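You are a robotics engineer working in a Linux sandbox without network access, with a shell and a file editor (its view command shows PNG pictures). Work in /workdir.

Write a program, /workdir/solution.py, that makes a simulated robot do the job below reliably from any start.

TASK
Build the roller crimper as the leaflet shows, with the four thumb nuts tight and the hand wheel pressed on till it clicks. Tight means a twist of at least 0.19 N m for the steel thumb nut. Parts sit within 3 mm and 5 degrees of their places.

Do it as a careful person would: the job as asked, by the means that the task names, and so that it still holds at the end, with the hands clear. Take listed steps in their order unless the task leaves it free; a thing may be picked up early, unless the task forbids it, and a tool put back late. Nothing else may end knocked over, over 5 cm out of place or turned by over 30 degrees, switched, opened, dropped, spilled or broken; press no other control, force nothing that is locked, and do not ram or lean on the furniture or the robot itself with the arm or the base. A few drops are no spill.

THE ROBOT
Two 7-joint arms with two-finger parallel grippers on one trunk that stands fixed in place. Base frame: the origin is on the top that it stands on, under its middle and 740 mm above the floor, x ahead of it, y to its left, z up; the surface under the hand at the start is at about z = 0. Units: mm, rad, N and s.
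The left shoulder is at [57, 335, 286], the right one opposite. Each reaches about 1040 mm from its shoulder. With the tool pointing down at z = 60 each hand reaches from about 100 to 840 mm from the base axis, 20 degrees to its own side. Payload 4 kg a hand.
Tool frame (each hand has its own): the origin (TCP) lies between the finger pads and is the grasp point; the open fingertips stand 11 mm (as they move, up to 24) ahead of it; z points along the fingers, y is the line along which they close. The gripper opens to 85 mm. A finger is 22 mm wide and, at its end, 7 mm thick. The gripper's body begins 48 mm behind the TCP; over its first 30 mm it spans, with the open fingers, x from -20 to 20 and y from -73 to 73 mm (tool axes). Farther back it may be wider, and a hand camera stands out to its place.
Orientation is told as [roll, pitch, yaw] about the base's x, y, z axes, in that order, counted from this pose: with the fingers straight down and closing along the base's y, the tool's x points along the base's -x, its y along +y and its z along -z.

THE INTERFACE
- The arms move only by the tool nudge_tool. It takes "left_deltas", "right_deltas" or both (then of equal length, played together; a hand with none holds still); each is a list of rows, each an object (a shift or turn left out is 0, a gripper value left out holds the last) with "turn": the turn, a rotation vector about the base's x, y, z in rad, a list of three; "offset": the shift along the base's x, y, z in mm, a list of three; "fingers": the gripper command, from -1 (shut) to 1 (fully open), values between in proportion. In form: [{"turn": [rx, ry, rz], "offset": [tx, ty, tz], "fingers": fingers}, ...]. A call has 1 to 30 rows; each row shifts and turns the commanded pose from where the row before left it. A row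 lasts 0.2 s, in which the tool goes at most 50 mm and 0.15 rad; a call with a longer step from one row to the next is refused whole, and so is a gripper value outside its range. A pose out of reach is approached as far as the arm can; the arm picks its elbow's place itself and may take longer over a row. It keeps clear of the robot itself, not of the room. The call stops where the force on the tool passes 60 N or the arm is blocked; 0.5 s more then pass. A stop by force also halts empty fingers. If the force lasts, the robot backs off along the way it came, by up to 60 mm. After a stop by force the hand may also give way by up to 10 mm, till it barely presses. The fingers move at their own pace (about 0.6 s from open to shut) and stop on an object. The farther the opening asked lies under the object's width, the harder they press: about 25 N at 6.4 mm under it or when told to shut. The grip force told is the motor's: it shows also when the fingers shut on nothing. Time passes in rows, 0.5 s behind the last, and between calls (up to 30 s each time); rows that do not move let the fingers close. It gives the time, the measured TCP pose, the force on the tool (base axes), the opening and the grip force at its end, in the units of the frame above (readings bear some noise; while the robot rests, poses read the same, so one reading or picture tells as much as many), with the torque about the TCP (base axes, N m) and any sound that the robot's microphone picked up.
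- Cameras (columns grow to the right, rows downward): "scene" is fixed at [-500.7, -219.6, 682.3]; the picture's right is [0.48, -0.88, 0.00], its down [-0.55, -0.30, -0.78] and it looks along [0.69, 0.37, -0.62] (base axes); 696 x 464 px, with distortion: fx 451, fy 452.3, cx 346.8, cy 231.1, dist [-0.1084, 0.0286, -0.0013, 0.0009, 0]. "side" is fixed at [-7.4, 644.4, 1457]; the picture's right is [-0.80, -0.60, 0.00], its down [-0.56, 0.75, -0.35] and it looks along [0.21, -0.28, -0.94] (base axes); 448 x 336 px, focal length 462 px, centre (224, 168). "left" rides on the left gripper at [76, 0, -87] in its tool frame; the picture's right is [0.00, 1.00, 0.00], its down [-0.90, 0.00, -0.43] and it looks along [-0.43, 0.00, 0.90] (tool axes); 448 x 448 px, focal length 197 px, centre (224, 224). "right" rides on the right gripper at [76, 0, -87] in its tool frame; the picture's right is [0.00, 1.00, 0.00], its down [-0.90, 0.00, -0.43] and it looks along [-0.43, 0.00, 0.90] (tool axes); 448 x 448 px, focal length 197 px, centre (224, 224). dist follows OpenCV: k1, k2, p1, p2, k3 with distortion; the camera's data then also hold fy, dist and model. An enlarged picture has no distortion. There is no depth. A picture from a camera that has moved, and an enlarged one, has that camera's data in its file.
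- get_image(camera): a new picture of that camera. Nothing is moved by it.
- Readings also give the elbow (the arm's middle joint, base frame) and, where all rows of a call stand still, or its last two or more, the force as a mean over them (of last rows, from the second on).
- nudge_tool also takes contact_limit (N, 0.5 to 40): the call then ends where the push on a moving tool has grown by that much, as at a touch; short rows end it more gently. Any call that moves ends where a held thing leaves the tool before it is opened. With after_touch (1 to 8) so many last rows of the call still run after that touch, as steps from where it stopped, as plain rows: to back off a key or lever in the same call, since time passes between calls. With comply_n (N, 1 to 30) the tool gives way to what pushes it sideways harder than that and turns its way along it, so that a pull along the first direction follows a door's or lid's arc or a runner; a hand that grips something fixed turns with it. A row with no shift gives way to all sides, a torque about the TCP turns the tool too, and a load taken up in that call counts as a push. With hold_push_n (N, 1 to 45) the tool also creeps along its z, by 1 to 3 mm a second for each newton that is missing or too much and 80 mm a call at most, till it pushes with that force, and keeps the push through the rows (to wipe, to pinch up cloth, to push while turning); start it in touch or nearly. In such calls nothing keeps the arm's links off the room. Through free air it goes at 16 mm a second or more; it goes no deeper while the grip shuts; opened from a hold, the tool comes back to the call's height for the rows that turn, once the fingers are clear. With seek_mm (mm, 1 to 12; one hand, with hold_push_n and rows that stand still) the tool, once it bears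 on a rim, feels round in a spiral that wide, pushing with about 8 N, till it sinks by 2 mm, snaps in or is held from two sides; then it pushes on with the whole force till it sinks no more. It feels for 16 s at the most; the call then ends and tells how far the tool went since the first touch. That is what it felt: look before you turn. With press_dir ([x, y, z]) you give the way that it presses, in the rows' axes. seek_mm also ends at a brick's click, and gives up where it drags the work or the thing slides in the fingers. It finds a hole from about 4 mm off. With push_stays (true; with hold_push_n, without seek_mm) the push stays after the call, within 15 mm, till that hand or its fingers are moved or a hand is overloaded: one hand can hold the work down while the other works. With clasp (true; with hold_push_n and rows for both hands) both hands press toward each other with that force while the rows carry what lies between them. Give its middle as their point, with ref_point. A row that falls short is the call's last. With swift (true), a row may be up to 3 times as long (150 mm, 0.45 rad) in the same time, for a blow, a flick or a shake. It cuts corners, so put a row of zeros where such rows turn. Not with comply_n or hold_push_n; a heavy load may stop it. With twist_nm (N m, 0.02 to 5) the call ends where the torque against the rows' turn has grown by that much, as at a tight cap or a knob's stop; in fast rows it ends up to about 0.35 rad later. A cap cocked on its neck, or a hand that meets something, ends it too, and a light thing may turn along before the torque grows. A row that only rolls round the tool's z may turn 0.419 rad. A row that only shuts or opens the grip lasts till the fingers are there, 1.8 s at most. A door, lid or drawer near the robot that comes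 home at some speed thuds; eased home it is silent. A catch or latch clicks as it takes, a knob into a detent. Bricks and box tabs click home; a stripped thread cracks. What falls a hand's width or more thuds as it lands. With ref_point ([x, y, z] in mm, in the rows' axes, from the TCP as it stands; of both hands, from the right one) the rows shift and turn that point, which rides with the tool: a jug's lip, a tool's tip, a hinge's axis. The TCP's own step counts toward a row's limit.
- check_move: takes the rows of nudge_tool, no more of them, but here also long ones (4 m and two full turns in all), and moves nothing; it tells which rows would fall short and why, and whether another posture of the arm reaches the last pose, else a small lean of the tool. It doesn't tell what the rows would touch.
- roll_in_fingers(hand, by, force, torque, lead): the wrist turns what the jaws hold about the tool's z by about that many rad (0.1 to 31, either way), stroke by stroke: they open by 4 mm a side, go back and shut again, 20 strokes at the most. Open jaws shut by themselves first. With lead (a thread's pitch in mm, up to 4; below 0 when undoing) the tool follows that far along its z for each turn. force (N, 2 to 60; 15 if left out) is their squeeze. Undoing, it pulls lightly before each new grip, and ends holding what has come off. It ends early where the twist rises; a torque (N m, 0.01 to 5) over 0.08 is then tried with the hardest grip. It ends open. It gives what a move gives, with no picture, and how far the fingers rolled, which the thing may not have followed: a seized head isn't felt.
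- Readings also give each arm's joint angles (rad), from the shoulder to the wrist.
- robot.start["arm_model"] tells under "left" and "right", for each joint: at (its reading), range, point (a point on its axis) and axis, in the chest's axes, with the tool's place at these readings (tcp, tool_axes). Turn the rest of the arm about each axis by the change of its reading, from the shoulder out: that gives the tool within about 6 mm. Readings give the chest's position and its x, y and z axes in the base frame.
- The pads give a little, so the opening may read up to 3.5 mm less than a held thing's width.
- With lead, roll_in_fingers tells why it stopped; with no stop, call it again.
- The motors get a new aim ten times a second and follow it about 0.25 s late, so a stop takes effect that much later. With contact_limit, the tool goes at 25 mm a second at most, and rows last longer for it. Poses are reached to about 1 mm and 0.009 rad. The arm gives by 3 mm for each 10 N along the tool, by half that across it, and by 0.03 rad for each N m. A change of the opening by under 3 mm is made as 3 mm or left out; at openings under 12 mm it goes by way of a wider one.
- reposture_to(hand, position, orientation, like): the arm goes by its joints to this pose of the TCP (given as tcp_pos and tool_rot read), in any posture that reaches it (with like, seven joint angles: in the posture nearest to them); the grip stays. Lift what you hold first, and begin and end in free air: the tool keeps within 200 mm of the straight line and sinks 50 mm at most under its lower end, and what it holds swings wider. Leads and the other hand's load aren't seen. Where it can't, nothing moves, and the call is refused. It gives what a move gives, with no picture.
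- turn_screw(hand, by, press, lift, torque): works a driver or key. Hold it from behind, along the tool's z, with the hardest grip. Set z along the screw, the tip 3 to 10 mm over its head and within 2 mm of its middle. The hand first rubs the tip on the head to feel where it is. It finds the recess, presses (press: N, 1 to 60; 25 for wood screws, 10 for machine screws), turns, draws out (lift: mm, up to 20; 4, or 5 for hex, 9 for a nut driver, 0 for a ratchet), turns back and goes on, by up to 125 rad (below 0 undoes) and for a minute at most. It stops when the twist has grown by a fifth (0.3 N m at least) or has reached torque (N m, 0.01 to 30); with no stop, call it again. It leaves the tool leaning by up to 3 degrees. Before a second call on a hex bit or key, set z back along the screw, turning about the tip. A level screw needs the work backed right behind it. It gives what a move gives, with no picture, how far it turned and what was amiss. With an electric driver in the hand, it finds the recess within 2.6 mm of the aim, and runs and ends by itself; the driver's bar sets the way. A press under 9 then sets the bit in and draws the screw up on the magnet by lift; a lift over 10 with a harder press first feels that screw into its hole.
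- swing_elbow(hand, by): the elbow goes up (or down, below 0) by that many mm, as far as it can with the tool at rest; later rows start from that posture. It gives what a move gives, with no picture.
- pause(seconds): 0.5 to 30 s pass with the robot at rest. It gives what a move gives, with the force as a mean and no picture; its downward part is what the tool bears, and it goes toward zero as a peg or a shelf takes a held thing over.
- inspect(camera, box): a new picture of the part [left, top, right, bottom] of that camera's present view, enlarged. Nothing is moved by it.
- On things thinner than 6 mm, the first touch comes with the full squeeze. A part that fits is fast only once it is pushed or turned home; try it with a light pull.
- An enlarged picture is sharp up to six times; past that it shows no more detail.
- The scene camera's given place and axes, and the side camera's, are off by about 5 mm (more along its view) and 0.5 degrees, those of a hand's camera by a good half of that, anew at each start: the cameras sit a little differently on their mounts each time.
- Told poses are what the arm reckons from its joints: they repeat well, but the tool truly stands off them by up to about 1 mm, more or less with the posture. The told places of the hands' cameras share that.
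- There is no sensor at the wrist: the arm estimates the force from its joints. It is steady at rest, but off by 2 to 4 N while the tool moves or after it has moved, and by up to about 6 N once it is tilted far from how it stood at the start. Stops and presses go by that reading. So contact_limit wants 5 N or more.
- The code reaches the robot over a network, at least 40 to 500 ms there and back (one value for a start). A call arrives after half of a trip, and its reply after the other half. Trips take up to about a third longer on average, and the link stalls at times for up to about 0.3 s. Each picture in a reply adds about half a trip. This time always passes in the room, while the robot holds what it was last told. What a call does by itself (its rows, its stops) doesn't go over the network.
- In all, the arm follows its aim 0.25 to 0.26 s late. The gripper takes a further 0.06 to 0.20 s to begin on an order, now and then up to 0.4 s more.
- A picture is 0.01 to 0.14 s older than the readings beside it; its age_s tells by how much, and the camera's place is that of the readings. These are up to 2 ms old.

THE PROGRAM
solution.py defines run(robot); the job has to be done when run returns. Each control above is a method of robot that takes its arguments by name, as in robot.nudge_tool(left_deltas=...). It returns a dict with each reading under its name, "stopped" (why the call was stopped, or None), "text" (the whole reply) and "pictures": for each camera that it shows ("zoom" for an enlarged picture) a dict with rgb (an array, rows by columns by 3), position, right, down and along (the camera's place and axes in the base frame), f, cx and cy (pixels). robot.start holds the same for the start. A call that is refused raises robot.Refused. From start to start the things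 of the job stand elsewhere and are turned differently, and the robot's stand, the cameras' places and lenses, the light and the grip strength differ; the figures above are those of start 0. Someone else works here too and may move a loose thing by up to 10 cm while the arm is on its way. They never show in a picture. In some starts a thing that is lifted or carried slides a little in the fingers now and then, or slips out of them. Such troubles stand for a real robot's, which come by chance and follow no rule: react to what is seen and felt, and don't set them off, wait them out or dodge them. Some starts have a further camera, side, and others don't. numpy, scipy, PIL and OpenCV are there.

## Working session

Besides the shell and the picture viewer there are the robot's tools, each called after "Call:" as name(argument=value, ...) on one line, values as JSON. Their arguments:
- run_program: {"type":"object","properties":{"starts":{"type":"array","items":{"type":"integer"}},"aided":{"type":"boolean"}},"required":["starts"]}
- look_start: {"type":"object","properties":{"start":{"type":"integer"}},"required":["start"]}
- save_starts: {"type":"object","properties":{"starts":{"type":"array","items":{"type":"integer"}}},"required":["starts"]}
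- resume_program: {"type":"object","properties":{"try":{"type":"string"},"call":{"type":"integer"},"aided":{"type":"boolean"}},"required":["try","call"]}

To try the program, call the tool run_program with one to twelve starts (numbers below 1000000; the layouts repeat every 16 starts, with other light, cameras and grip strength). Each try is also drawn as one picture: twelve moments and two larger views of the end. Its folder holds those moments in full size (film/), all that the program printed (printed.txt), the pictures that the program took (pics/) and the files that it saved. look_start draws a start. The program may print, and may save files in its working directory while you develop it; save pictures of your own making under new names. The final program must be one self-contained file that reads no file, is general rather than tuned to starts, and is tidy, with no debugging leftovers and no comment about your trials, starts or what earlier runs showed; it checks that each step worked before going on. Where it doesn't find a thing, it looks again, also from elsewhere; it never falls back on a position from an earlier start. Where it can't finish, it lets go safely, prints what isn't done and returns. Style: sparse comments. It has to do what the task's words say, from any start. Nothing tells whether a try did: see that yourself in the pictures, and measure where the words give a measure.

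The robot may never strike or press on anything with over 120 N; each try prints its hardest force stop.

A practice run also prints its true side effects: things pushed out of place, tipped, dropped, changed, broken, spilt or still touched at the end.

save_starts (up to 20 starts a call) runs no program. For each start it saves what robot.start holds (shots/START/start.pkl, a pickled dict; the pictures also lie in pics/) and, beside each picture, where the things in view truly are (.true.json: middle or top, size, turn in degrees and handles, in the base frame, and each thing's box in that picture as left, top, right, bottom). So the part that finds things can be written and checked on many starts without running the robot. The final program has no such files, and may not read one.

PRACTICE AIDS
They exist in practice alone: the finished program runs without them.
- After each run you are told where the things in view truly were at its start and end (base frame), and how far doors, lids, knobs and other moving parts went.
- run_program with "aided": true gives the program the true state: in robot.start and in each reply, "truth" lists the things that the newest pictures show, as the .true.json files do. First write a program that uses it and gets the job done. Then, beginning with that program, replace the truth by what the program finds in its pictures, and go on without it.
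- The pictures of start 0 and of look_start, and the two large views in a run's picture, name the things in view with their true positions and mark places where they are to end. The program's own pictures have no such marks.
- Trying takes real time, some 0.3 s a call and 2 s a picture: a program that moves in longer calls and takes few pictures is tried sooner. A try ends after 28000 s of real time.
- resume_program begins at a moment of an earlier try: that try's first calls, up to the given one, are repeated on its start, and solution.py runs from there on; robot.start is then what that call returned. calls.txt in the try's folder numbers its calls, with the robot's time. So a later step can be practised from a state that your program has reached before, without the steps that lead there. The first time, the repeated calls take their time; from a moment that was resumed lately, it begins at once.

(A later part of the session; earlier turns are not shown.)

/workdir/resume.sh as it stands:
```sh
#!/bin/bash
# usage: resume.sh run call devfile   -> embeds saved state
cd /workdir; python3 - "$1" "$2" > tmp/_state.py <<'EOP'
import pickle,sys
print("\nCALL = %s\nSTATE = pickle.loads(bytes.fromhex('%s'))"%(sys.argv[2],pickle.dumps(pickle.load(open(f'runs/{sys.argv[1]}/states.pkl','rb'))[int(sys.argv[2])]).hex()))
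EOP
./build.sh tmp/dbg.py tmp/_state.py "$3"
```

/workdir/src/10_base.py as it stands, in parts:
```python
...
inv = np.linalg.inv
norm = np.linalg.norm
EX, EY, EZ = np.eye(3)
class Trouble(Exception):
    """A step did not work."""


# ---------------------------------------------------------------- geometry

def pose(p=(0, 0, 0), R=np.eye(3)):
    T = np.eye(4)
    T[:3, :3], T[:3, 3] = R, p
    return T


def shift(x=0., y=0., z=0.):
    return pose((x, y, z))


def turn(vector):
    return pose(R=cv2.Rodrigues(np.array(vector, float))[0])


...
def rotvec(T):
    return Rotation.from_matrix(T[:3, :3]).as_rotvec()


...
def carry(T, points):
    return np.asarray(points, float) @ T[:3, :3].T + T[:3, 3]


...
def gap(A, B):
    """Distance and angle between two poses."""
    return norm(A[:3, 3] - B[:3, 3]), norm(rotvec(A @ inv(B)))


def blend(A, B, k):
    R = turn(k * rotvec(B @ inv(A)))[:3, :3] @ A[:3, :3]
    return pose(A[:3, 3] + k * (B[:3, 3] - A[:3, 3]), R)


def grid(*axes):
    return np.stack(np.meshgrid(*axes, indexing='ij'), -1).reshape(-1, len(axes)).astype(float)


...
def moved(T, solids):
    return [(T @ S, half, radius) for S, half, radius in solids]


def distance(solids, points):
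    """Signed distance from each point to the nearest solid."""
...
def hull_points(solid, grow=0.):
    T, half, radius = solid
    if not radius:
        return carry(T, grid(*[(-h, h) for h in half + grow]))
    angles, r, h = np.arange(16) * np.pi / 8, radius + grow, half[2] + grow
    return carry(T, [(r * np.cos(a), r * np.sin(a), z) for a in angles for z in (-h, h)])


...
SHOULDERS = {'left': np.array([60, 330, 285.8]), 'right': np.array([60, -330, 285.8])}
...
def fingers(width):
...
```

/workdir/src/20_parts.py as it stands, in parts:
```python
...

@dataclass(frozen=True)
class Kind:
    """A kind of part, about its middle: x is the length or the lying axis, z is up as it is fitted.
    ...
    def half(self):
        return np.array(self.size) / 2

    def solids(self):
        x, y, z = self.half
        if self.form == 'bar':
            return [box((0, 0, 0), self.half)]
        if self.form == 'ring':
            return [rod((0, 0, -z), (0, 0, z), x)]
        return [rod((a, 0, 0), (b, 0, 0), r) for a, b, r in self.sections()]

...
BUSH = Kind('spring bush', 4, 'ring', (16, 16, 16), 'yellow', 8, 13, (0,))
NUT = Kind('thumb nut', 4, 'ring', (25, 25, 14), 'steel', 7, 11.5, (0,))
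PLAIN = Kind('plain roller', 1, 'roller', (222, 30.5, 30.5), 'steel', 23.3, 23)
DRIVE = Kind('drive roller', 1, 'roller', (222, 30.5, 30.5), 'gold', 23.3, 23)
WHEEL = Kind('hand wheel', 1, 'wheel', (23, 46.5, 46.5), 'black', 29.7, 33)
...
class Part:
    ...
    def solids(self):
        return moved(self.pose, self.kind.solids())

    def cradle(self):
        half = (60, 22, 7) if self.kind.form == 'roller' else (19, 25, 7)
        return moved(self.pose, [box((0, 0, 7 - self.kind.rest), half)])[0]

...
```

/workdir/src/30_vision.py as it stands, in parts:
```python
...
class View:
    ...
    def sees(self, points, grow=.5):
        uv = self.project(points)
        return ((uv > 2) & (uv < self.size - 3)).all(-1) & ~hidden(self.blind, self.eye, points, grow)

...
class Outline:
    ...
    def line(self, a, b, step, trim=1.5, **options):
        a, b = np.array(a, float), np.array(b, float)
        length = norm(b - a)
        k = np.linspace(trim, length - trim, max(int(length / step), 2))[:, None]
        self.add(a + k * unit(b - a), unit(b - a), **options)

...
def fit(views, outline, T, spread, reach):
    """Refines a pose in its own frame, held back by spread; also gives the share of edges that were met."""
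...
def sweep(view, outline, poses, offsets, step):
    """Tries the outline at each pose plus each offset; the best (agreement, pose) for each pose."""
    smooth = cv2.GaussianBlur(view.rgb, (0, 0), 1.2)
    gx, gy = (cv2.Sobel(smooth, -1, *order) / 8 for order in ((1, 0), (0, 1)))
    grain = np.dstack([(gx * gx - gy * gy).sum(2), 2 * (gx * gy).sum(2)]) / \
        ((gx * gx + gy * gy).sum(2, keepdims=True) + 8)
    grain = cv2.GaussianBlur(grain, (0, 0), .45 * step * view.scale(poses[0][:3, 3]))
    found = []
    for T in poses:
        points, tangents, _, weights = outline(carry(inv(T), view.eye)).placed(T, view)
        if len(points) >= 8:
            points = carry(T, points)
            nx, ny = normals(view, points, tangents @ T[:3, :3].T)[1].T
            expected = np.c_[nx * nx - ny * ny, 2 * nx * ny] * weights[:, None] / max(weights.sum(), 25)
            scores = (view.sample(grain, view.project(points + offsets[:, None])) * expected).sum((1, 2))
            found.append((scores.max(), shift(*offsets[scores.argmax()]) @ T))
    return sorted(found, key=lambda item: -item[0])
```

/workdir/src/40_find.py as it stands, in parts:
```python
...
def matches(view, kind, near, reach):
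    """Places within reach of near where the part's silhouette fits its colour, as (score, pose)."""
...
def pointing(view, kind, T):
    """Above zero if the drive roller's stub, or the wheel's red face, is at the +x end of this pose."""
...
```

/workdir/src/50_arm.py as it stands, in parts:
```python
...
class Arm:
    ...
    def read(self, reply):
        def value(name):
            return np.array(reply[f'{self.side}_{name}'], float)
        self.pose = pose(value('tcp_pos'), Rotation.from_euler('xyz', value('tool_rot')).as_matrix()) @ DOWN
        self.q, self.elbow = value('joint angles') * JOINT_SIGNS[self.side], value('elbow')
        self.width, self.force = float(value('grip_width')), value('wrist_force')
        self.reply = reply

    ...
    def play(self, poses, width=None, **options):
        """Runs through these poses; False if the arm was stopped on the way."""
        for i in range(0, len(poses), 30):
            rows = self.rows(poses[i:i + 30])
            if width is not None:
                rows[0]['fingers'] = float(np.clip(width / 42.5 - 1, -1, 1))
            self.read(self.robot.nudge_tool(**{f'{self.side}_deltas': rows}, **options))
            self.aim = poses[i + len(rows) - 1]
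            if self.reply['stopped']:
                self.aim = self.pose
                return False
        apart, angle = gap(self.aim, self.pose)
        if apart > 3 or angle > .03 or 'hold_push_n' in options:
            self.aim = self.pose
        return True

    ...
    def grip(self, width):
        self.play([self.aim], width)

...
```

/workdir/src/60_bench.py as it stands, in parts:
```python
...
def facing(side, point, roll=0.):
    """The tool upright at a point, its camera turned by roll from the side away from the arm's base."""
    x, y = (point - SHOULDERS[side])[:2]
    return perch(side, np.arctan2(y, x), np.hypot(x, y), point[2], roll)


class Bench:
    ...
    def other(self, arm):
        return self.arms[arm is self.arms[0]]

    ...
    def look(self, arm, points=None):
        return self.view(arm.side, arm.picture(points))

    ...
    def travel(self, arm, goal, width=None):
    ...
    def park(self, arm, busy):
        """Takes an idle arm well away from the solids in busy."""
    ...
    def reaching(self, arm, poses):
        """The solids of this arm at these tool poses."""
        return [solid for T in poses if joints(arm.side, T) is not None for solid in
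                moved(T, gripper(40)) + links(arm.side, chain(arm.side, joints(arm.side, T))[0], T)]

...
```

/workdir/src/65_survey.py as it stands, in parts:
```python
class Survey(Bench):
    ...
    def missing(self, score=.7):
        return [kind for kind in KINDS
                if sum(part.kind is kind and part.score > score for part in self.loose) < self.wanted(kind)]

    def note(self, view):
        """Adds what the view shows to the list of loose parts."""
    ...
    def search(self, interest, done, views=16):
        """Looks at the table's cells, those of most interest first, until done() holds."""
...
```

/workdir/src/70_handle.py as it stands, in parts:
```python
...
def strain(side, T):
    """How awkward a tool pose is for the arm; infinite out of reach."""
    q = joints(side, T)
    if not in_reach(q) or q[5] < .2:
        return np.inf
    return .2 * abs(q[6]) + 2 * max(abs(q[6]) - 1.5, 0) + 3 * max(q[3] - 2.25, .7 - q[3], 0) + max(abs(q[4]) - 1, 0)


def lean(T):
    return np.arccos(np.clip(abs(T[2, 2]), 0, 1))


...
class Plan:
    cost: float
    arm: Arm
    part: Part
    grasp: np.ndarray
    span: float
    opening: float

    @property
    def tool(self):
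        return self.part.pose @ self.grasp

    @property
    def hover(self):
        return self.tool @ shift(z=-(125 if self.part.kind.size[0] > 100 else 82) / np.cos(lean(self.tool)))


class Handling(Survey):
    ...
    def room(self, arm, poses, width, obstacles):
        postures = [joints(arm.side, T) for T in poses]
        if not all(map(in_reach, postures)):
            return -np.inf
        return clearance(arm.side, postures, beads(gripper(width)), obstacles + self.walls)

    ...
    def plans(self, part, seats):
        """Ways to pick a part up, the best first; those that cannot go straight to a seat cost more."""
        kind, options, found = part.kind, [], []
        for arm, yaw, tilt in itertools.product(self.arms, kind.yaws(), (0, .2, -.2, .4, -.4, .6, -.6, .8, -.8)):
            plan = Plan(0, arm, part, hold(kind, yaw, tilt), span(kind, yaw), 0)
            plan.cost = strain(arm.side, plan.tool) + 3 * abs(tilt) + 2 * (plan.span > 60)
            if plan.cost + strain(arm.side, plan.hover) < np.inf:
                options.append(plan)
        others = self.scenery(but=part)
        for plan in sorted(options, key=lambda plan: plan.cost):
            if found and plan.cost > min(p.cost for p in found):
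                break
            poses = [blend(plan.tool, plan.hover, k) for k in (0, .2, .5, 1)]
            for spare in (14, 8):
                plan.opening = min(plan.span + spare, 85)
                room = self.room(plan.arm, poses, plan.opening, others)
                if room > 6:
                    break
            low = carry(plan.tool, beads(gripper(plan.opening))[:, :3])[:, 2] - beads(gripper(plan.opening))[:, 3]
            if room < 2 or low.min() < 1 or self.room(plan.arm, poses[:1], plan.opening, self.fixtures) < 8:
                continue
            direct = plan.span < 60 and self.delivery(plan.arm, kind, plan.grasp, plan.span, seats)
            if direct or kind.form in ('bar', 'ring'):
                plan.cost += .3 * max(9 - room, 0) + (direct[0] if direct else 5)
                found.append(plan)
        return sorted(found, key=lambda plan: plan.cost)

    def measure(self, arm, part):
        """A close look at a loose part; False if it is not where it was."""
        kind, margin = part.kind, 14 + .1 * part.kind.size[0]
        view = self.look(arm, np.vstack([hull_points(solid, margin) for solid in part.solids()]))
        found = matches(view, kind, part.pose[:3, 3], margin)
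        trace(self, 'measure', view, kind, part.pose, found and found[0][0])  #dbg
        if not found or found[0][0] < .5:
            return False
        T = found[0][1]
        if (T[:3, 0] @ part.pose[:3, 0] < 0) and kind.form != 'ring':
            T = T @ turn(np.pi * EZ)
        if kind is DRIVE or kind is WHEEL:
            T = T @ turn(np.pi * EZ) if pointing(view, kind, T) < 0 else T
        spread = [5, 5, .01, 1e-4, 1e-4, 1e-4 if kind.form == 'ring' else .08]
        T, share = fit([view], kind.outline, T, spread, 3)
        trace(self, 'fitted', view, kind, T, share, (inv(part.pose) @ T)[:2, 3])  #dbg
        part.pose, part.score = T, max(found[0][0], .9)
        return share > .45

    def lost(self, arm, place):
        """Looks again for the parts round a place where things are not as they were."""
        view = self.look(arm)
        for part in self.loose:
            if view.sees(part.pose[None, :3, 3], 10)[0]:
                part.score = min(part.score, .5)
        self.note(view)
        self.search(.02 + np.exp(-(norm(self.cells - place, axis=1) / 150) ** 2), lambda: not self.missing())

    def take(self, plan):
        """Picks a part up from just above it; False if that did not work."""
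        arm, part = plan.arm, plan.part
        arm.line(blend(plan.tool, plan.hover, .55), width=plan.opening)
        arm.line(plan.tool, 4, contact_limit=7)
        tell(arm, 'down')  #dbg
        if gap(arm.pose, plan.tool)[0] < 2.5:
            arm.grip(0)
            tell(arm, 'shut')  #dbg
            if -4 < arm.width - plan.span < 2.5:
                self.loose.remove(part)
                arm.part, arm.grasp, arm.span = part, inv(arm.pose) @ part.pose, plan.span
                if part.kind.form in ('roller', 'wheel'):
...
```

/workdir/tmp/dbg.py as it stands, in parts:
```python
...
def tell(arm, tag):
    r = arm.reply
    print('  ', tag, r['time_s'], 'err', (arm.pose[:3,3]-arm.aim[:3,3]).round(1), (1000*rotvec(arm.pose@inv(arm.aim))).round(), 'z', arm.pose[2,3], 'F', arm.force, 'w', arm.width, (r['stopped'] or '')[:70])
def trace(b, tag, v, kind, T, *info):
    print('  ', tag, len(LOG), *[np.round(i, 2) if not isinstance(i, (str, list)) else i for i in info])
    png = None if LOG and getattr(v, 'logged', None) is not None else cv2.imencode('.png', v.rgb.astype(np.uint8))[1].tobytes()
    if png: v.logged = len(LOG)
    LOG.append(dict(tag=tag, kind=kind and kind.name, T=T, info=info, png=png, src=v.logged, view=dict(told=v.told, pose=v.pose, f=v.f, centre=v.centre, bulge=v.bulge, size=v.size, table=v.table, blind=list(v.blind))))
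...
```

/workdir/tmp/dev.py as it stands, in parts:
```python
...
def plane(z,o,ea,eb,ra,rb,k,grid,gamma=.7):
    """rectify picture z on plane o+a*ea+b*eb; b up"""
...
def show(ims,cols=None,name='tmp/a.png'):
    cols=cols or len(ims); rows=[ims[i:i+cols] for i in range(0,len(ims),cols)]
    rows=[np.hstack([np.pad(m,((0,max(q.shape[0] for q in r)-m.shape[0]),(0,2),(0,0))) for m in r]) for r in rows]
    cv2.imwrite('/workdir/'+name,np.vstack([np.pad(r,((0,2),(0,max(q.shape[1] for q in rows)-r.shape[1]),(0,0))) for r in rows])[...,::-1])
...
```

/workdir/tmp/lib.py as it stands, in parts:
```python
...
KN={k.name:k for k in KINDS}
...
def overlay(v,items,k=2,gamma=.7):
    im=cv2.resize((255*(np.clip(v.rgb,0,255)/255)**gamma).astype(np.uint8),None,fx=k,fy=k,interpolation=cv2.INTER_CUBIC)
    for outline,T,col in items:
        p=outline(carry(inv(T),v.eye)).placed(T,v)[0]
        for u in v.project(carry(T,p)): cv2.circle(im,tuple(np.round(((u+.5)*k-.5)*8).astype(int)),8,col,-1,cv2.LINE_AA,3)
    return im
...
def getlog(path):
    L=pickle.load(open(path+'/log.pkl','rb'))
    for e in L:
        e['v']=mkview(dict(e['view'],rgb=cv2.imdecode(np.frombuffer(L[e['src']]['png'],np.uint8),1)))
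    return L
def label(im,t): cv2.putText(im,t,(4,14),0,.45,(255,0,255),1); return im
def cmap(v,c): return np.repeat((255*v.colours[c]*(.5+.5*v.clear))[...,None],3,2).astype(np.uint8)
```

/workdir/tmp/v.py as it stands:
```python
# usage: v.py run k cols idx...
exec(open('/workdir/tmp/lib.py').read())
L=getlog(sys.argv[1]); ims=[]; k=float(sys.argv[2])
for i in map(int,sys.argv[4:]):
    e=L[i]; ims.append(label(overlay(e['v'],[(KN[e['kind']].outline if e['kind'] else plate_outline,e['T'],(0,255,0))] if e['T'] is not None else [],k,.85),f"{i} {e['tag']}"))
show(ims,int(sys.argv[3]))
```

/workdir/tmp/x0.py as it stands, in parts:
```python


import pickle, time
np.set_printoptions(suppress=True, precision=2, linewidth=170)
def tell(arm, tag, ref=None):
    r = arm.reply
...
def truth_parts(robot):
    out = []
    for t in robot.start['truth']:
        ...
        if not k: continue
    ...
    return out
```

View /workdir/tmp/a.png

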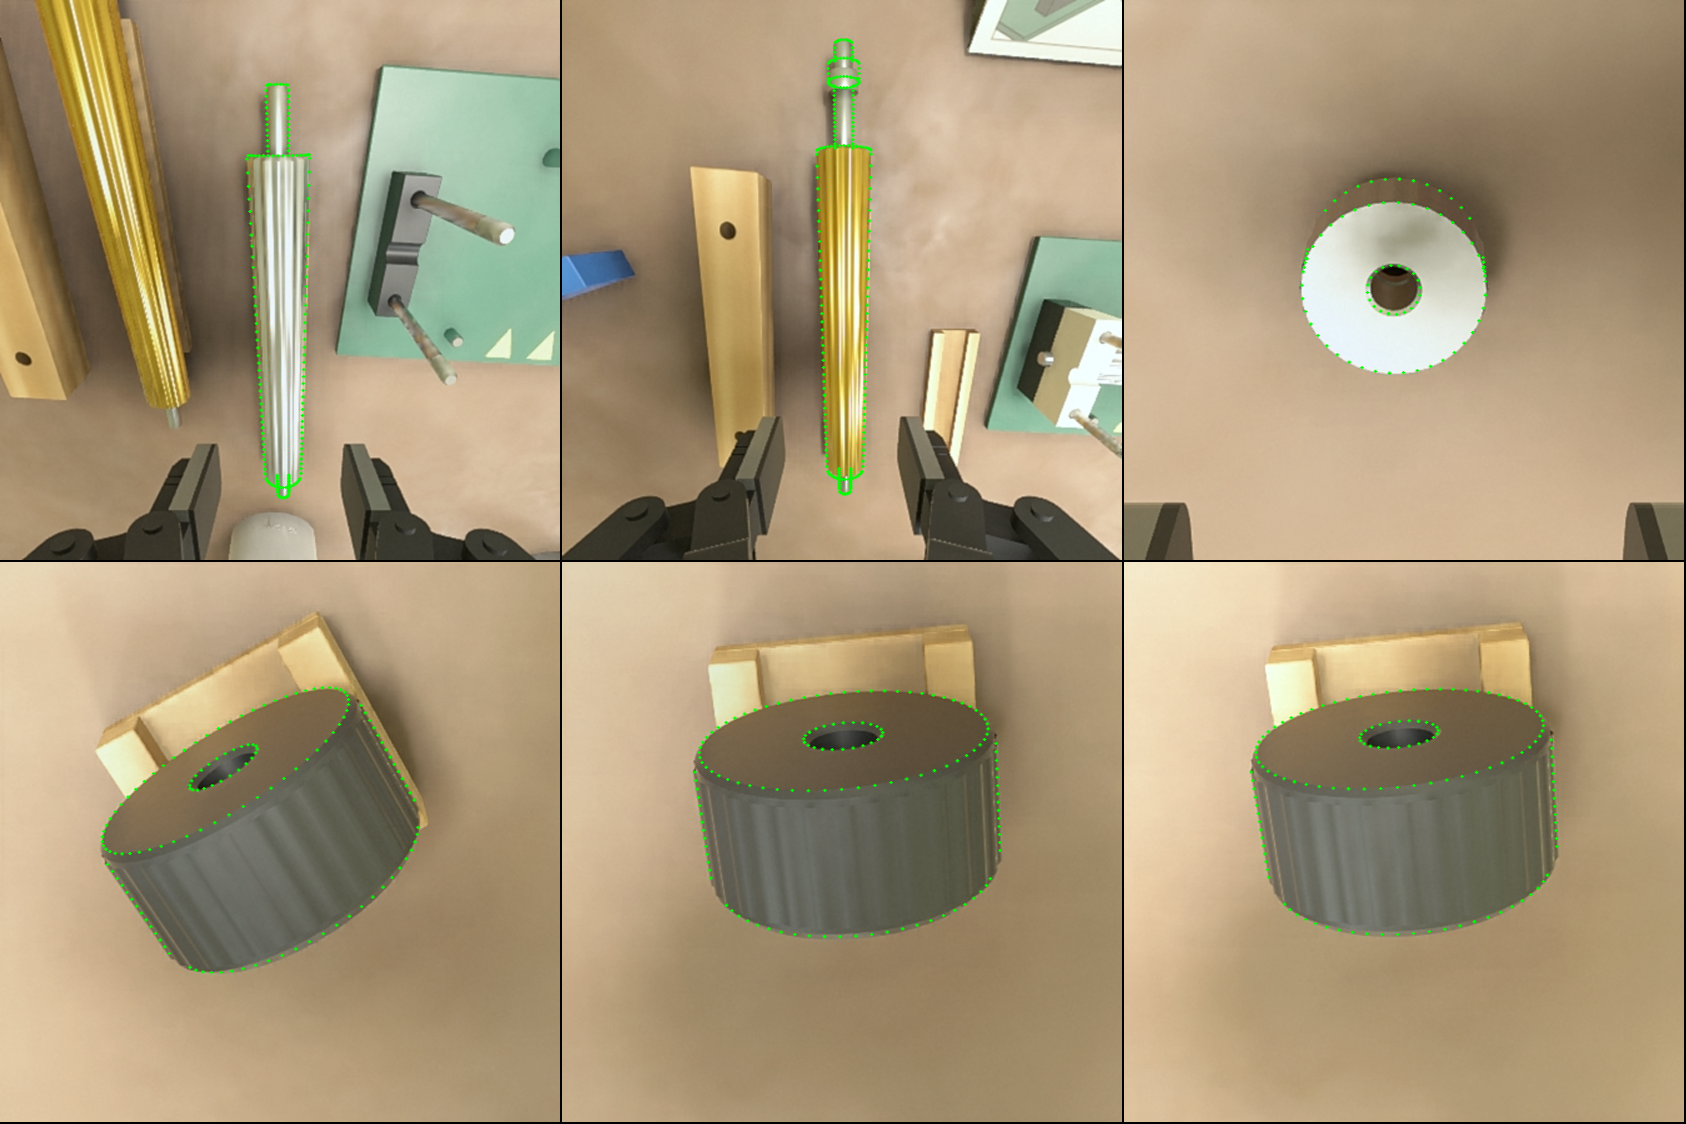

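```bash
cd /workdir && python3 - <<'EOF'
s=open('src/20_parts.py').read()
s=s.replace("'steel', 7, 11.5, (0,))","'steel', 7, 11.5, (0,), 3.3)")
open('src/20_parts.py','w').write(s)

s=open('src/10_base.py').read()
s=s.replace('''    """A step did not work."""
''','''    """A step did not work."""


class Dropped(Trouble):
    """The held part has left the fingers."""
''')
open('src/10_base.py','w').write(s)

s=open('src/50_arm.py').read()
s=s.replace('''            if self.reply['stopped']:
                self.aim = self.pose
                return False
''','''            if self.reply['stopped']:
                self.aim = self.pose
                tell(self, 'STOP')  #dbg
                if self.part and self.width < self.span - 5:
                    raise Dropped(f'the {self.part.kind.name} slipped out of the fingers')
                return False
''')
open('src/50_arm.py','w').write(s)

s=open('src/70_handle.py').read()
a=s.index("    def measure(self")
s=s[:a]+'''    def measure(self, arm, part):
        """A close look at a loose part; False if it is not where it was."""
        kind, margin = part.kind, 14 + .1 * part.kind.size[0]
        view = self.look(arm, np.vstack([hull_points(solid, margin) for solid in part.solids()]))
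        found = matches(view, kind, part.pose[:3, 3], margin)
        trace(self, 'measure', view, kind, part.pose, found and found[0][0])  #dbg
        if not found:
            return False
        score, T = found[0]
        yaws = np.arange(0, 2 * np.pi, .07) if kind is WHEEL else np.arange(-4, 5) * 2 / kind.size[0]
        yaws = [0] if kind.form == 'ring' else np.r_[yaws, yaws + np.pi] if kind is DRIVE else yaws
        offsets = grid(np.arange(-7, 8), np.arange(-7, 8), [0])
        T = sweep(view, kind.outline, [T @ turn(yaw * EZ) for yaw in yaws], offsets, 1)[1]
        T, share = fit([view], kind.outline, T, [5, 5, .01, 1e-4, 1e-4, 1e-4 if kind.form == 'ring' else .08], 1.5)
        if pointing(view, kind, T) < 0 if kind in (DRIVE, WHEEL) else T[:3, 0] @ part.pose[:3, 0] < 0:
            T = T @ turn(np.pi * EZ)
        trace(self, 'fitted', view, kind, T, share, (inv(part.pose) @ T)[:2, 3])  #dbg
        if score < .5 or share < .45:
            return False
        part.pose, part.score = T, 1.
        return True

    def look_round(self, arm, kind, place):
        """Looks again for a part that is not where it was, first round that place."""
        view = self.look(arm)
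        for part in self.loose:
            if view.sees(part.pose[None, :3, 3], 10)[0]:
                part.score = min(part.score, .5)
        self.note(view)
        trace(self, 'round', view, None, None, [(p.kind.name[:8], p.pose[:2, 3].round().tolist(), round(p.score, 2)) for p in self.loose if p.kind is kind])  #dbg
        self.search(.02 + np.exp(-(norm(self.cells - place, axis=1) / 150) ** 2), lambda: kind not in self.missing(.55))

    def take(self, plan):
        """Picks a part up from just above it; False if that did not work."""
        arm, part = plan.arm, plan.part
        arm.line(blend(plan.tool, plan.hover, .55), width=plan.opening)
        arm.line(plan.tool, 4, contact_limit=7)
        if gap(arm.pose, plan.tool)[0] < 2.5:
            arm.grip(0)
            tell(arm, 'shut')  #dbg
            if -4 < arm.width - plan.span < 2.5:
                self.loose.remove(part)
                arm.part, arm.span = part, plan.span
                arm.grasp = squared(inv(arm.pose) @ part.pose, inv(plan.grasp))
                if part.kind.form in ('roller', 'wheel'):
                    self.fixtures.append(part.cradle())
                arm.line(shift(z=12) @ arm.aim, 6)
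                arm.line(plan.hover)
                return True
            arm.grip(plan.opening)
        arm.line(plan.hover)
        return False

    def in_hand(self, arm):
        """Measures how the part lies in the fingers; False if the picture does not tell."""
        part, kind, T = arm.part, arm.part.kind, arm.pose @ arm.grasp
        picture = arm.picture(np.vstack([hull_points(solid, 12) for solid in moved(T, kind.solids())]))
        arm.part = None
        view, arm.part = self.view(arm.side, picture), part
        spread = [2, 2, .6, .005, .01, 1e-4 if kind.form == 'ring' else .015]
        T, share = fit([view], kind.outline, T, spread, 2.5)
        d = inv(arm.pose @ arm.grasp) @ T  #dbg
        trace(self, 'in hand', view, kind, T, share, d[:3, 3], 1000 * rotvec(d))  #dbg
        tilts = np.arange(-8, 9) * min(2 / kind.size[0], .05)
        offsets = grid(np.arange(-10, 11), [0], np.arange(-6, 11)) @ arm.pose[:3, :3].T
        slid = sweep(view, kind.outline, [arm.pose @ turn(a * EY) @ arm.grasp for a in tilts], offsets, 1)[1]
        slid, better = fit([view], kind.outline, slid, [2, 2, 2, .03, .03, spread[5]], 1.5)
        d = inv(arm.pose @ arm.grasp) @ slid  #dbg
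        trace(self, 'slid', view, kind, slid, better, d[:3, 3], 1000 * rotvec(d))  #dbg
        if better > share + .08:
            T, share = slid, better
        if share > .4:
            arm.grasp = inv(arm.pose) @ T
        return share > .4

    def fetch(self, kind, seats):
        """Returns an arm that holds a part of this kind."""
        for _ in range(8):
            if not any(part.kind is kind for part in self.loose):
                self.search(np.ones(len(self.cells)), lambda: kind not in self.missing(.55))
            plans = [plan for part in self.loose if part.kind is kind for plan in self.plans(part, seats)[:1]]
            if not plans:
                self.loose = [part for part in self.loose if part.kind is not kind]
                raise Trouble(f'no {kind.name} is found within reach')
            plan = min(plans, key=lambda plan: plan.cost - 5 * min(plan.part.score, .8))
            arm, part = plan.arm, plan.part
            print('plan', kind.name, arm.side, part.pose[:2, 3].round(), round(plan.cost, 2), round(lean(plan.tool), 2), plan.opening, arm.reply['time_s'])  #dbg
            self.park(self.other(arm), self.reaching(arm, [plan.tool, plan.hover] + [
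                facing(arm.side, carry(self.plate @ seat, (0, 0, 100))) for seat in seats]))
            self.travel(arm, plan.hover, plan.opening)
            if self.measure(arm, part):
                apart, angle = gap(plan.hover, arm.pose)
                if apart > 8 or angle > .15:
                    continue
                if self.take(plan):
                    return arm
            self.loose.remove(part)
            self.look_round(arm, kind, part.pose[:3, 3])
        raise Trouble(f'the {kind.name} could not be picked up')

    def free_places(self, arm):
        """Poses on the open table where this arm can set its part down, the handiest first."""
        kind, scenery = arm.part.kind, self.scenery() + self.other(arm).solids()
        cells = self.cells[distance(scenery, self.cells) > 45 + kind.half[0]]
        for cell in sorted(cells, key=lambda cell: max(norm(cell - s) for s in SHOULDERS.values()))[::3]:
            places = [shift(*cell[:2], kind.rest) @ turn(yaw * EZ) for yaw in np.arange(12) * np.pi / 6]
            place = min(places, key=lambda T: strain(arm.side, T @ inv(arm.grasp)))
            poses = [shift(z=rise) @ place @ inv(arm.grasp) for rise in (0, 60)]
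            if self.room(arm, poses, arm.span + 10, scenery) > 15:
                yield place

    def set_down(self, arm, place):
        goal = place @ inv(arm.grasp)
        self.travel(arm, shift(z=70) @ goal)
        arm.line(shift(z=20) @ goal)
        arm.line(shift(z=-10) @ goal, 3, contact_limit=6)
        part, arm.part = arm.part, None
        arm.grip(arm.span + 10)
        self.loose.append(Part(part.kind, place))
        arm.line(shift(z=70) @ goal)

    def pass_on(self, arm, seats):
        """Sets the part down where it can be taken afresh and brought to a seat."""
        for place in itertools.islice(self.free_places(arm), 25):
            if any(plan.direct for plan in self.plans(Part(arm.part.kind, place), seats)):
                print('pass on', place[:2, 3])  #dbg
                return self.set_down(arm, place)
        raise Trouble(f'there is no place to put the {arm.part.kind.name} down for a new grip')
'''
s=s.replace("    opening: float\n","    opening: float\n    direct: bool = False\n")
s=s.replace('''                plan.cost += .3 * max(9 - room, 0) + (direct[0] if direct else 5)
''','''                plan.cost += .3 * max(9 - room, 0) + (direct[0] if direct else 5)
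                plan.direct = bool(direct)
''')
s=s.replace('''@dataclass
class Plan:''','''def squared(grasp, ideal):
    """A part's pose in the tool's frame after the closing fingers have centred it and squared it to them."""
    return pose(grasp[:3, 3] * [1, 0, 1], (turn(rotvec(grasp @ inv(ideal)) * EY) @ ideal)[:3, :3])


@dataclass
class Plan:''')
open('src/70_handle.py','w').write(s)

s=open('src/30_vision.py').read()
s=s.replace("the best (agreement, pose) for each pose.","gives the best (agreement, pose).")
s=s.replace("    found = []\n    for T in poses:\n        points, tangents, _,","    found = [(0, poses[0])]\n    for T in poses:\n        points, tangents, _,")
s=s.replace("    return sorted(found, key=lambda item: -item[0])\n","    return max(found, key=lambda item: item[0])\n")
open('src/30_vision.py','w').write(s)
s=open('tmp/dbg.py').read()
s=s.replace("(r['stopped'] or '')[:70])","(r['stopped'] or '')[:110], [l for l in r['text'].split('\\n') if not l.startswith(('left', 'right', 'chest', 'time', 'stopped'))] or '')")
open('tmp/dbg.py','w').write(s)
EOF
./resume.sh 012_start2 277 tmp/x6.py
```

```text
1420 solution.py
```

Call:
resume_program(try="012_start2", call=277)

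```text
start 2: the program ran to its end; ended at 617 s after 77 calls; force stops 0; side effects: none; picture: runs/017_start2/film.png
truly, at the start (base frame, mm): lower bearing block middle [180.0, -86.0, 13.0], turned -49.0 degrees; lower bearing block middle [494.0, -191.0, 13.0], turned -61.0 degrees; plain roller middle [296.0, 334.0, 23.0], turned -86.0 degrees; double bearing block middle [242.0, -327.0, 15.0], turned 70.0 degrees; double bearing block middle [486.0, -20.0, 15.0], turned -151.0 degrees; drive roller middle [380.0, 420.0, 23.0], turned -87.0 degrees; bearing cap middle [352.0, -284.0, 14.0], turned 62.0 degrees; bearing cap middle [543.0, -265.0, 14.0], turned -32.0 degrees; spring bush middle [437.0, -122.0, 8.0], turned -145.0 degrees; spring bush middle [230.0, 49.0, 8.0], turned 64.0 degrees; spring bush middle [484.0, -134.0, 8.0], turned -153.0 degrees; spring bush middle [196.0, -177.0, 8.0], turned 37.0 degrees; feed table middle [366.0, 491.0, 20.0], turned -1.0 degrees; depth stop middle [383.0, 648.0, 26.0], turned -70.0 degrees; steel thumb nut middle [111.0, -170.0, 7.0], turned 0.0 degrees; steel thumb nut middle [246.0, -103.0, 7.0], turned 30.0 degrees
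truly, at the end (base frame, mm): lower bearing block middle [369.0, 272.0, 23.0], turned 90.0 degrees; lower bearing block middle [368.0, 28.0, 23.0], turned -90.0 degrees; plain roller middle [368.0, 149.0, 35.0], turned 180.0 degrees; double bearing block middle [368.0, 28.0, 51.0], turned 90.0 degrees; double bearing block middle [368.0, 273.0, 51.0], turned -90.0 degrees; drive roller middle [368.0, 143.0, 65.0], turned -180.0 degrees; bearing cap middle [368.0, 273.0, 80.0], turned 90.0 degrees; bearing cap middle [368.0, 28.0, 80.0], turned -90.0 degrees; spring bush middle [343.0, 272.0, 102.0], turned -115.0 degrees; spring bush middle [393.0, 272.0, 102.0], turned 113.0 degrees; spring bush middle [410.0, 48.0, 17.0], turned 53.0 degrees; spring bush middle [278.0, 99.0, 7.0], turned 163.0 degrees; feed table middle [314.0, 151.0, 30.0], turned -90.0 degrees; depth stop middle [413.0, 151.0, 36.0], turned 90.0 degrees; steel thumb nut middle [111.0, -170.0, 7.0], turned 0.0 degrees; steel thumb nut middle [246.0, -103.0, 7.0], turned 30.0 degrees
r [-0.9  0.2 -0.1] [ 2. -0. -4.] z 77.5 F [1.3 0.9 0.6] w 45.6  
   before 7
## before call 295
   touch left [-6.08  0.49 -0.18] [] 534.6 err [-0.7 -1.9 -0.7] [-3.  2. -4.] z 76.9 F [ 0.7 -4.5 -0.6] w 45.6  
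   touch 8
   push 10 left [-6.23  0.47 -0.39] [] 536.9 err [0. 0. 0.] [ 0. -0.  0.] z 76.7 F [  0.6 -10.6   0.4] w 45.6  
   pushed 9
   push 20 left [-7.33  0.43 -0.39] ['heard: snap'] 539.1 err [0. 0. 0.] [ 0. -0.  0.] z 76.7 F [ -1.9 -20.6   4.9] w 46.0  ['heard: snap']
   pushed 10
   push 30 left [-7.61  0.6  -0.5 ] [] 541.4 err [0. 0. 0.] [0. 0. 0.] z 76.6 F [ -2.1 -29.1   5.3] w 46.0  
   pushed 11
   left 12
## feed table call 306
plan feed table left [366. 493.] 0.38 0.0 50 515.3
   measure 13 0.47
   fitted 14 0.92 [-1.2  -2.68]
   round 15 [('feed tab', [365.0, 493.0], np.float64(0.55))]
   swing [-0.28  0.93] [0.24 0.21] 2.1 0.6 
plan feed table left [364. 494.] 0.39 0.0 50 555.5
   measure 16 0.67
   fitted 17 0.93 [-1.1   3.45]
   shut 566.1 err [-0.4  0.2  0.4] [0. 5. 6.] z 51.4 F [ 1.1 -0.8 -0.9] w 35.9  
   in hand 18 0.7 [-1.16  0.69  0.3 ] [-0.37 -5.06 -4.94]
   slid 19 0.79 [-2.92  0.12 -0.32] [-23.08 -41.67  -0.87]
   plate 20 1.0 [ 0.   -0.76] [4.36]
   insert 0.0 0.0 left [-0.88 -1.51 -0.2 ] 577.0 err [ 0.4 -0.7  1.7] [15. -3.  5.] z 61.4 F [-0.3 -1.8  3.6] w 35.9  
## depth stop call 328
plan depth stop left [382. 647.] 0.45 0.0 32 580.6
   measure 21 0.48
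   fitted 22 0.7 [ 0.32 -0.34]
   round 23 [('depth st', [382.0, 647.0], np.float64(0.87))]
plan depth stop left [382. 647.] 0.45 0.0 32 588.4
   measure 24 []
   round 25 [('depth st', [383.0, 644.0], np.float64(0.7))]
plan depth stop left [383. 644.] 0.45 0.0 32 589.7
   measure 26 []
   round 27 [('depth st', [382.0, 649.0], np.float64(0.85))]
plan depth stop left [382. 649.] 0.45 0.0 32 591.0
   measure 28 0.66
   fitted 29 0.7 [-2.14  0.31]
   shut 598.7 err [-0.7 -0.1  0.4] [-4. -4.  4.] z 60.6 F [0.1 0.6 0.3] w 18.3  
   in hand 30 0.62 [ 1.1  -0.64  2.04] [  0.15 -12.27  -1.22]
   slid 31 0.68 [ 1.73 -0.53  1.47] [  1.34 -36.73  -3.08]
   plate 32 1.0 [ 0.06 -0.18] [5.02]
   STOP 613.7 err [0. 0. 0.] [-0. -0.  0.] z 70.5 F [0.6 2.3 1.9] w 17.9 stopped in row 5 (left hand): the force on the tool changed by as much as was asked; the commanded pose now li 
   insert 0.0 0.0 left [0.62 0.77 1.93] 613.7 err [0. 0. 0.] [-0. -0.  0.] z 70.5 F [0.6 2.3 1.9] w 17.9 stopped in row 5 (left hand): the force on the tool changed by as much as was asked; the commanded pose now li
```

```bash
cd /workdir && head -20 runs/017_start2/printed.txt | cut -c1-220; python3 tmp/v.py runs/017_start2 1 4 4 6 7 8 9 10 11 12
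```

```text
## hand wheel call 277
plan hand wheel left [ 392. -196.] 0.52 0.0 60.5 504.3
   swing [-1.26  0.61] [-1.14  0.32] 1.5 1.1 
   measure 0 0.76
   fitted 1 0.81 [-3.95  3.36]
plan hand wheel right [ 387. -195.] 0.28 0.0 60.5 505.8
   measure 2 0.65
   fitted 3 0.78 [-0.16 -0.16]
   shut 524.4 err [-1.2  0.1  0.1] [9. 1. 2.] z 41.0 F [ 0.4  0.5 -1.1] w 45.6  
   in hand 4 0.78 [-0.7  -0.74  0.91] [-0.   -8.06 -1.08]
   slid 5 0.78 [-0.73 -0.74  0.95] [ 0.04 -8.66 -0.96]
   plate 6 1.0 [-0.44  0.77] [0.29]
grasp [[-1.   -0.    0.02  1.12]
 [-0.    1.    0.   -0.74]
 [-0.02 -0.   -1.   11.09]
 [ 0.    0.    0.    1.  ]]
   before left [15.76  0.33  0.42] [] 531.6 err [-0.9  0.2 -0.1] [ 2. -0. -4.] z 77.5 F [1.3 0.9 0.6] w 45.6  
   before 7
## before call 295
   touch left [-6.08  0.49 -0.18] [] 534.6 err [-0.7 -1.9 -0.7] [-3.  2. -4.] z 76.9 F [ 0.7 -4.5 -0.6] w 45.6  
```

View /workdir/tmp/a.png

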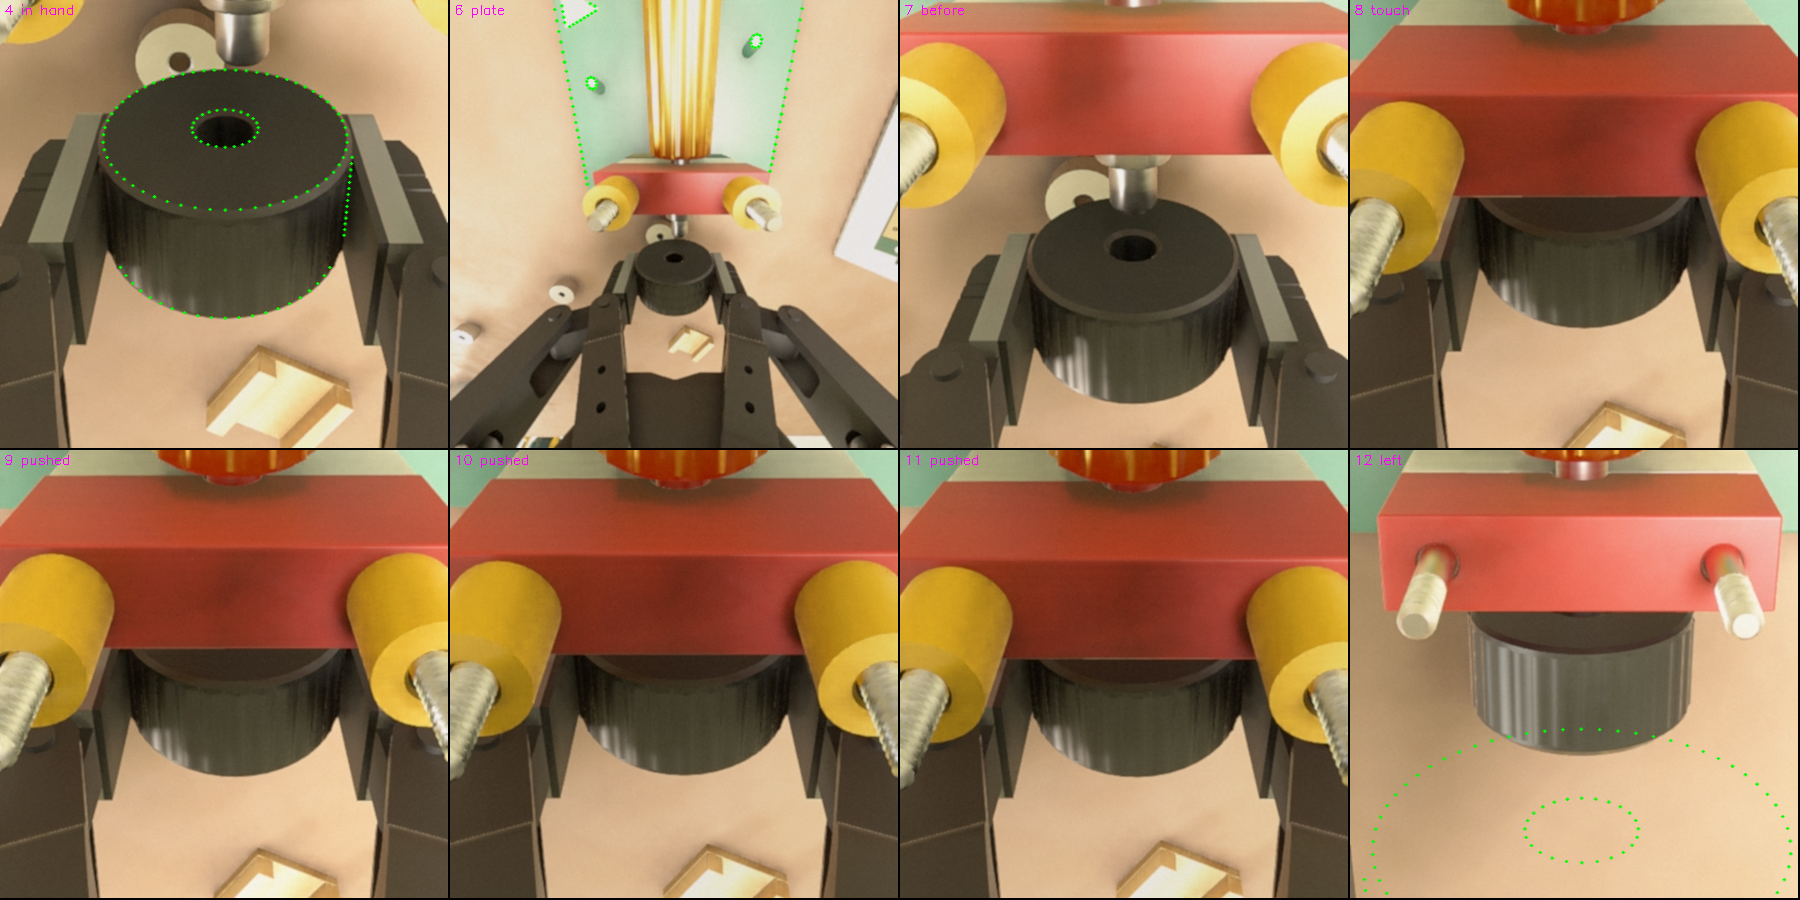

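```bash
cd /workdir && cat > tmp/t6.py <<'EOF'
exec(open('/workdir/tmp/lib.py').read())
L=getlog('runs/017_start2'); L2=getlog('runs/012_start2')
def asdict(v): return dict(rgb=v.rgb.astype(np.uint8),position=v.eye,right=v.pose[:3,0],down=v.pose[:3,1],along=v.pose[:3,2],f=v.f,cx=v.centre[0]+.5,cy=v.centre[1]+.5)
P=L[6]['T']; ims=[plane(asdict(L[7]['v']),carry(P,(0,0,66)),P[:3,1],-P[:3,0],(-25,25),(-175,-125),9,5),
 plane(asdict(L[12]['v']),carry(P,(0,0,66)),P[:3,1],-P[:3,0],(-25,25),(-175,-125),9,5)]
T=L2[23]['T']; ims.append(plane(asdict(L2[23]['v']),T[:3,3],T[:3,1],-T[:3,0],(-25,25),(-160,-100),7.5,5))
for i,c in ((13,'wood'),(21,'blue'),(24,'blue')):
    v=L[i]['v']; ims+= [label(overlay(v,[(KN[L[i]['kind']].outline,L[i]['T'],(0,255,0))],1,.85),str(i)),cmap(v,c)]
show([ims[0],ims[1],ims[2],ims[3],ims[4],ims[5],ims[6],ims[7]],4)
EOF
python3 tmp/t6.py
```

```text
(no output)
```

View /workdir/tmp/a.png

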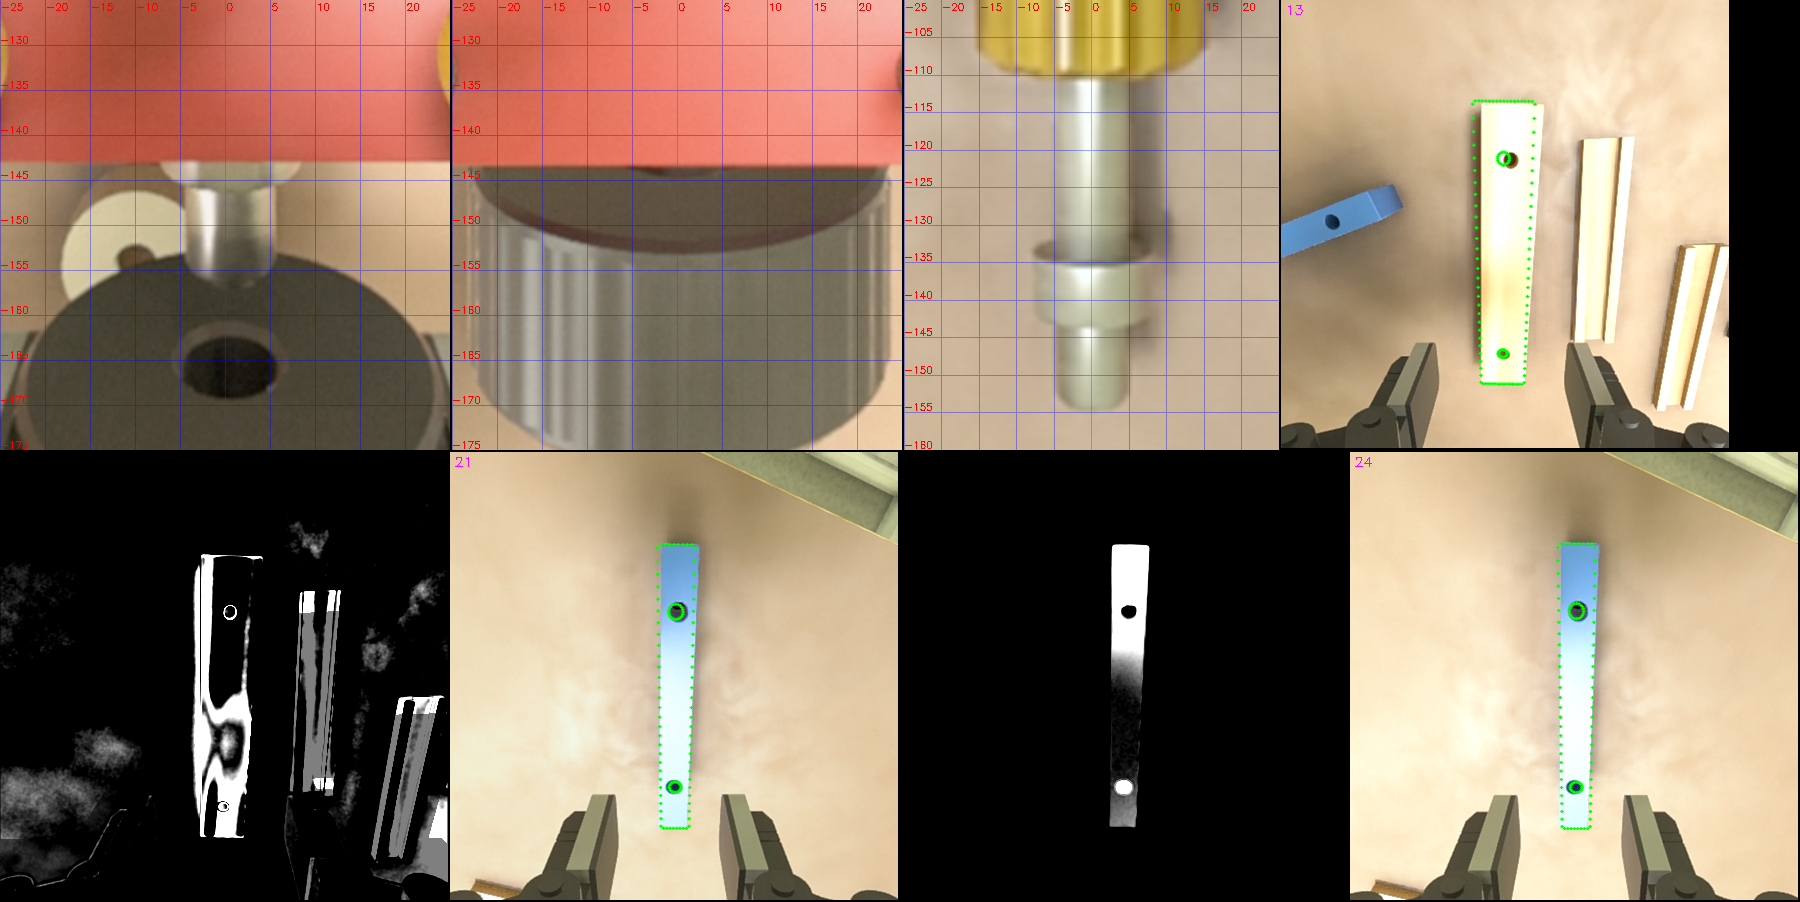

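```bash
cd /workdir && python3 tmp/v.py runs/017_start2 1.3 3 17 18 19 29 30 31
```

```text
(no output)
```

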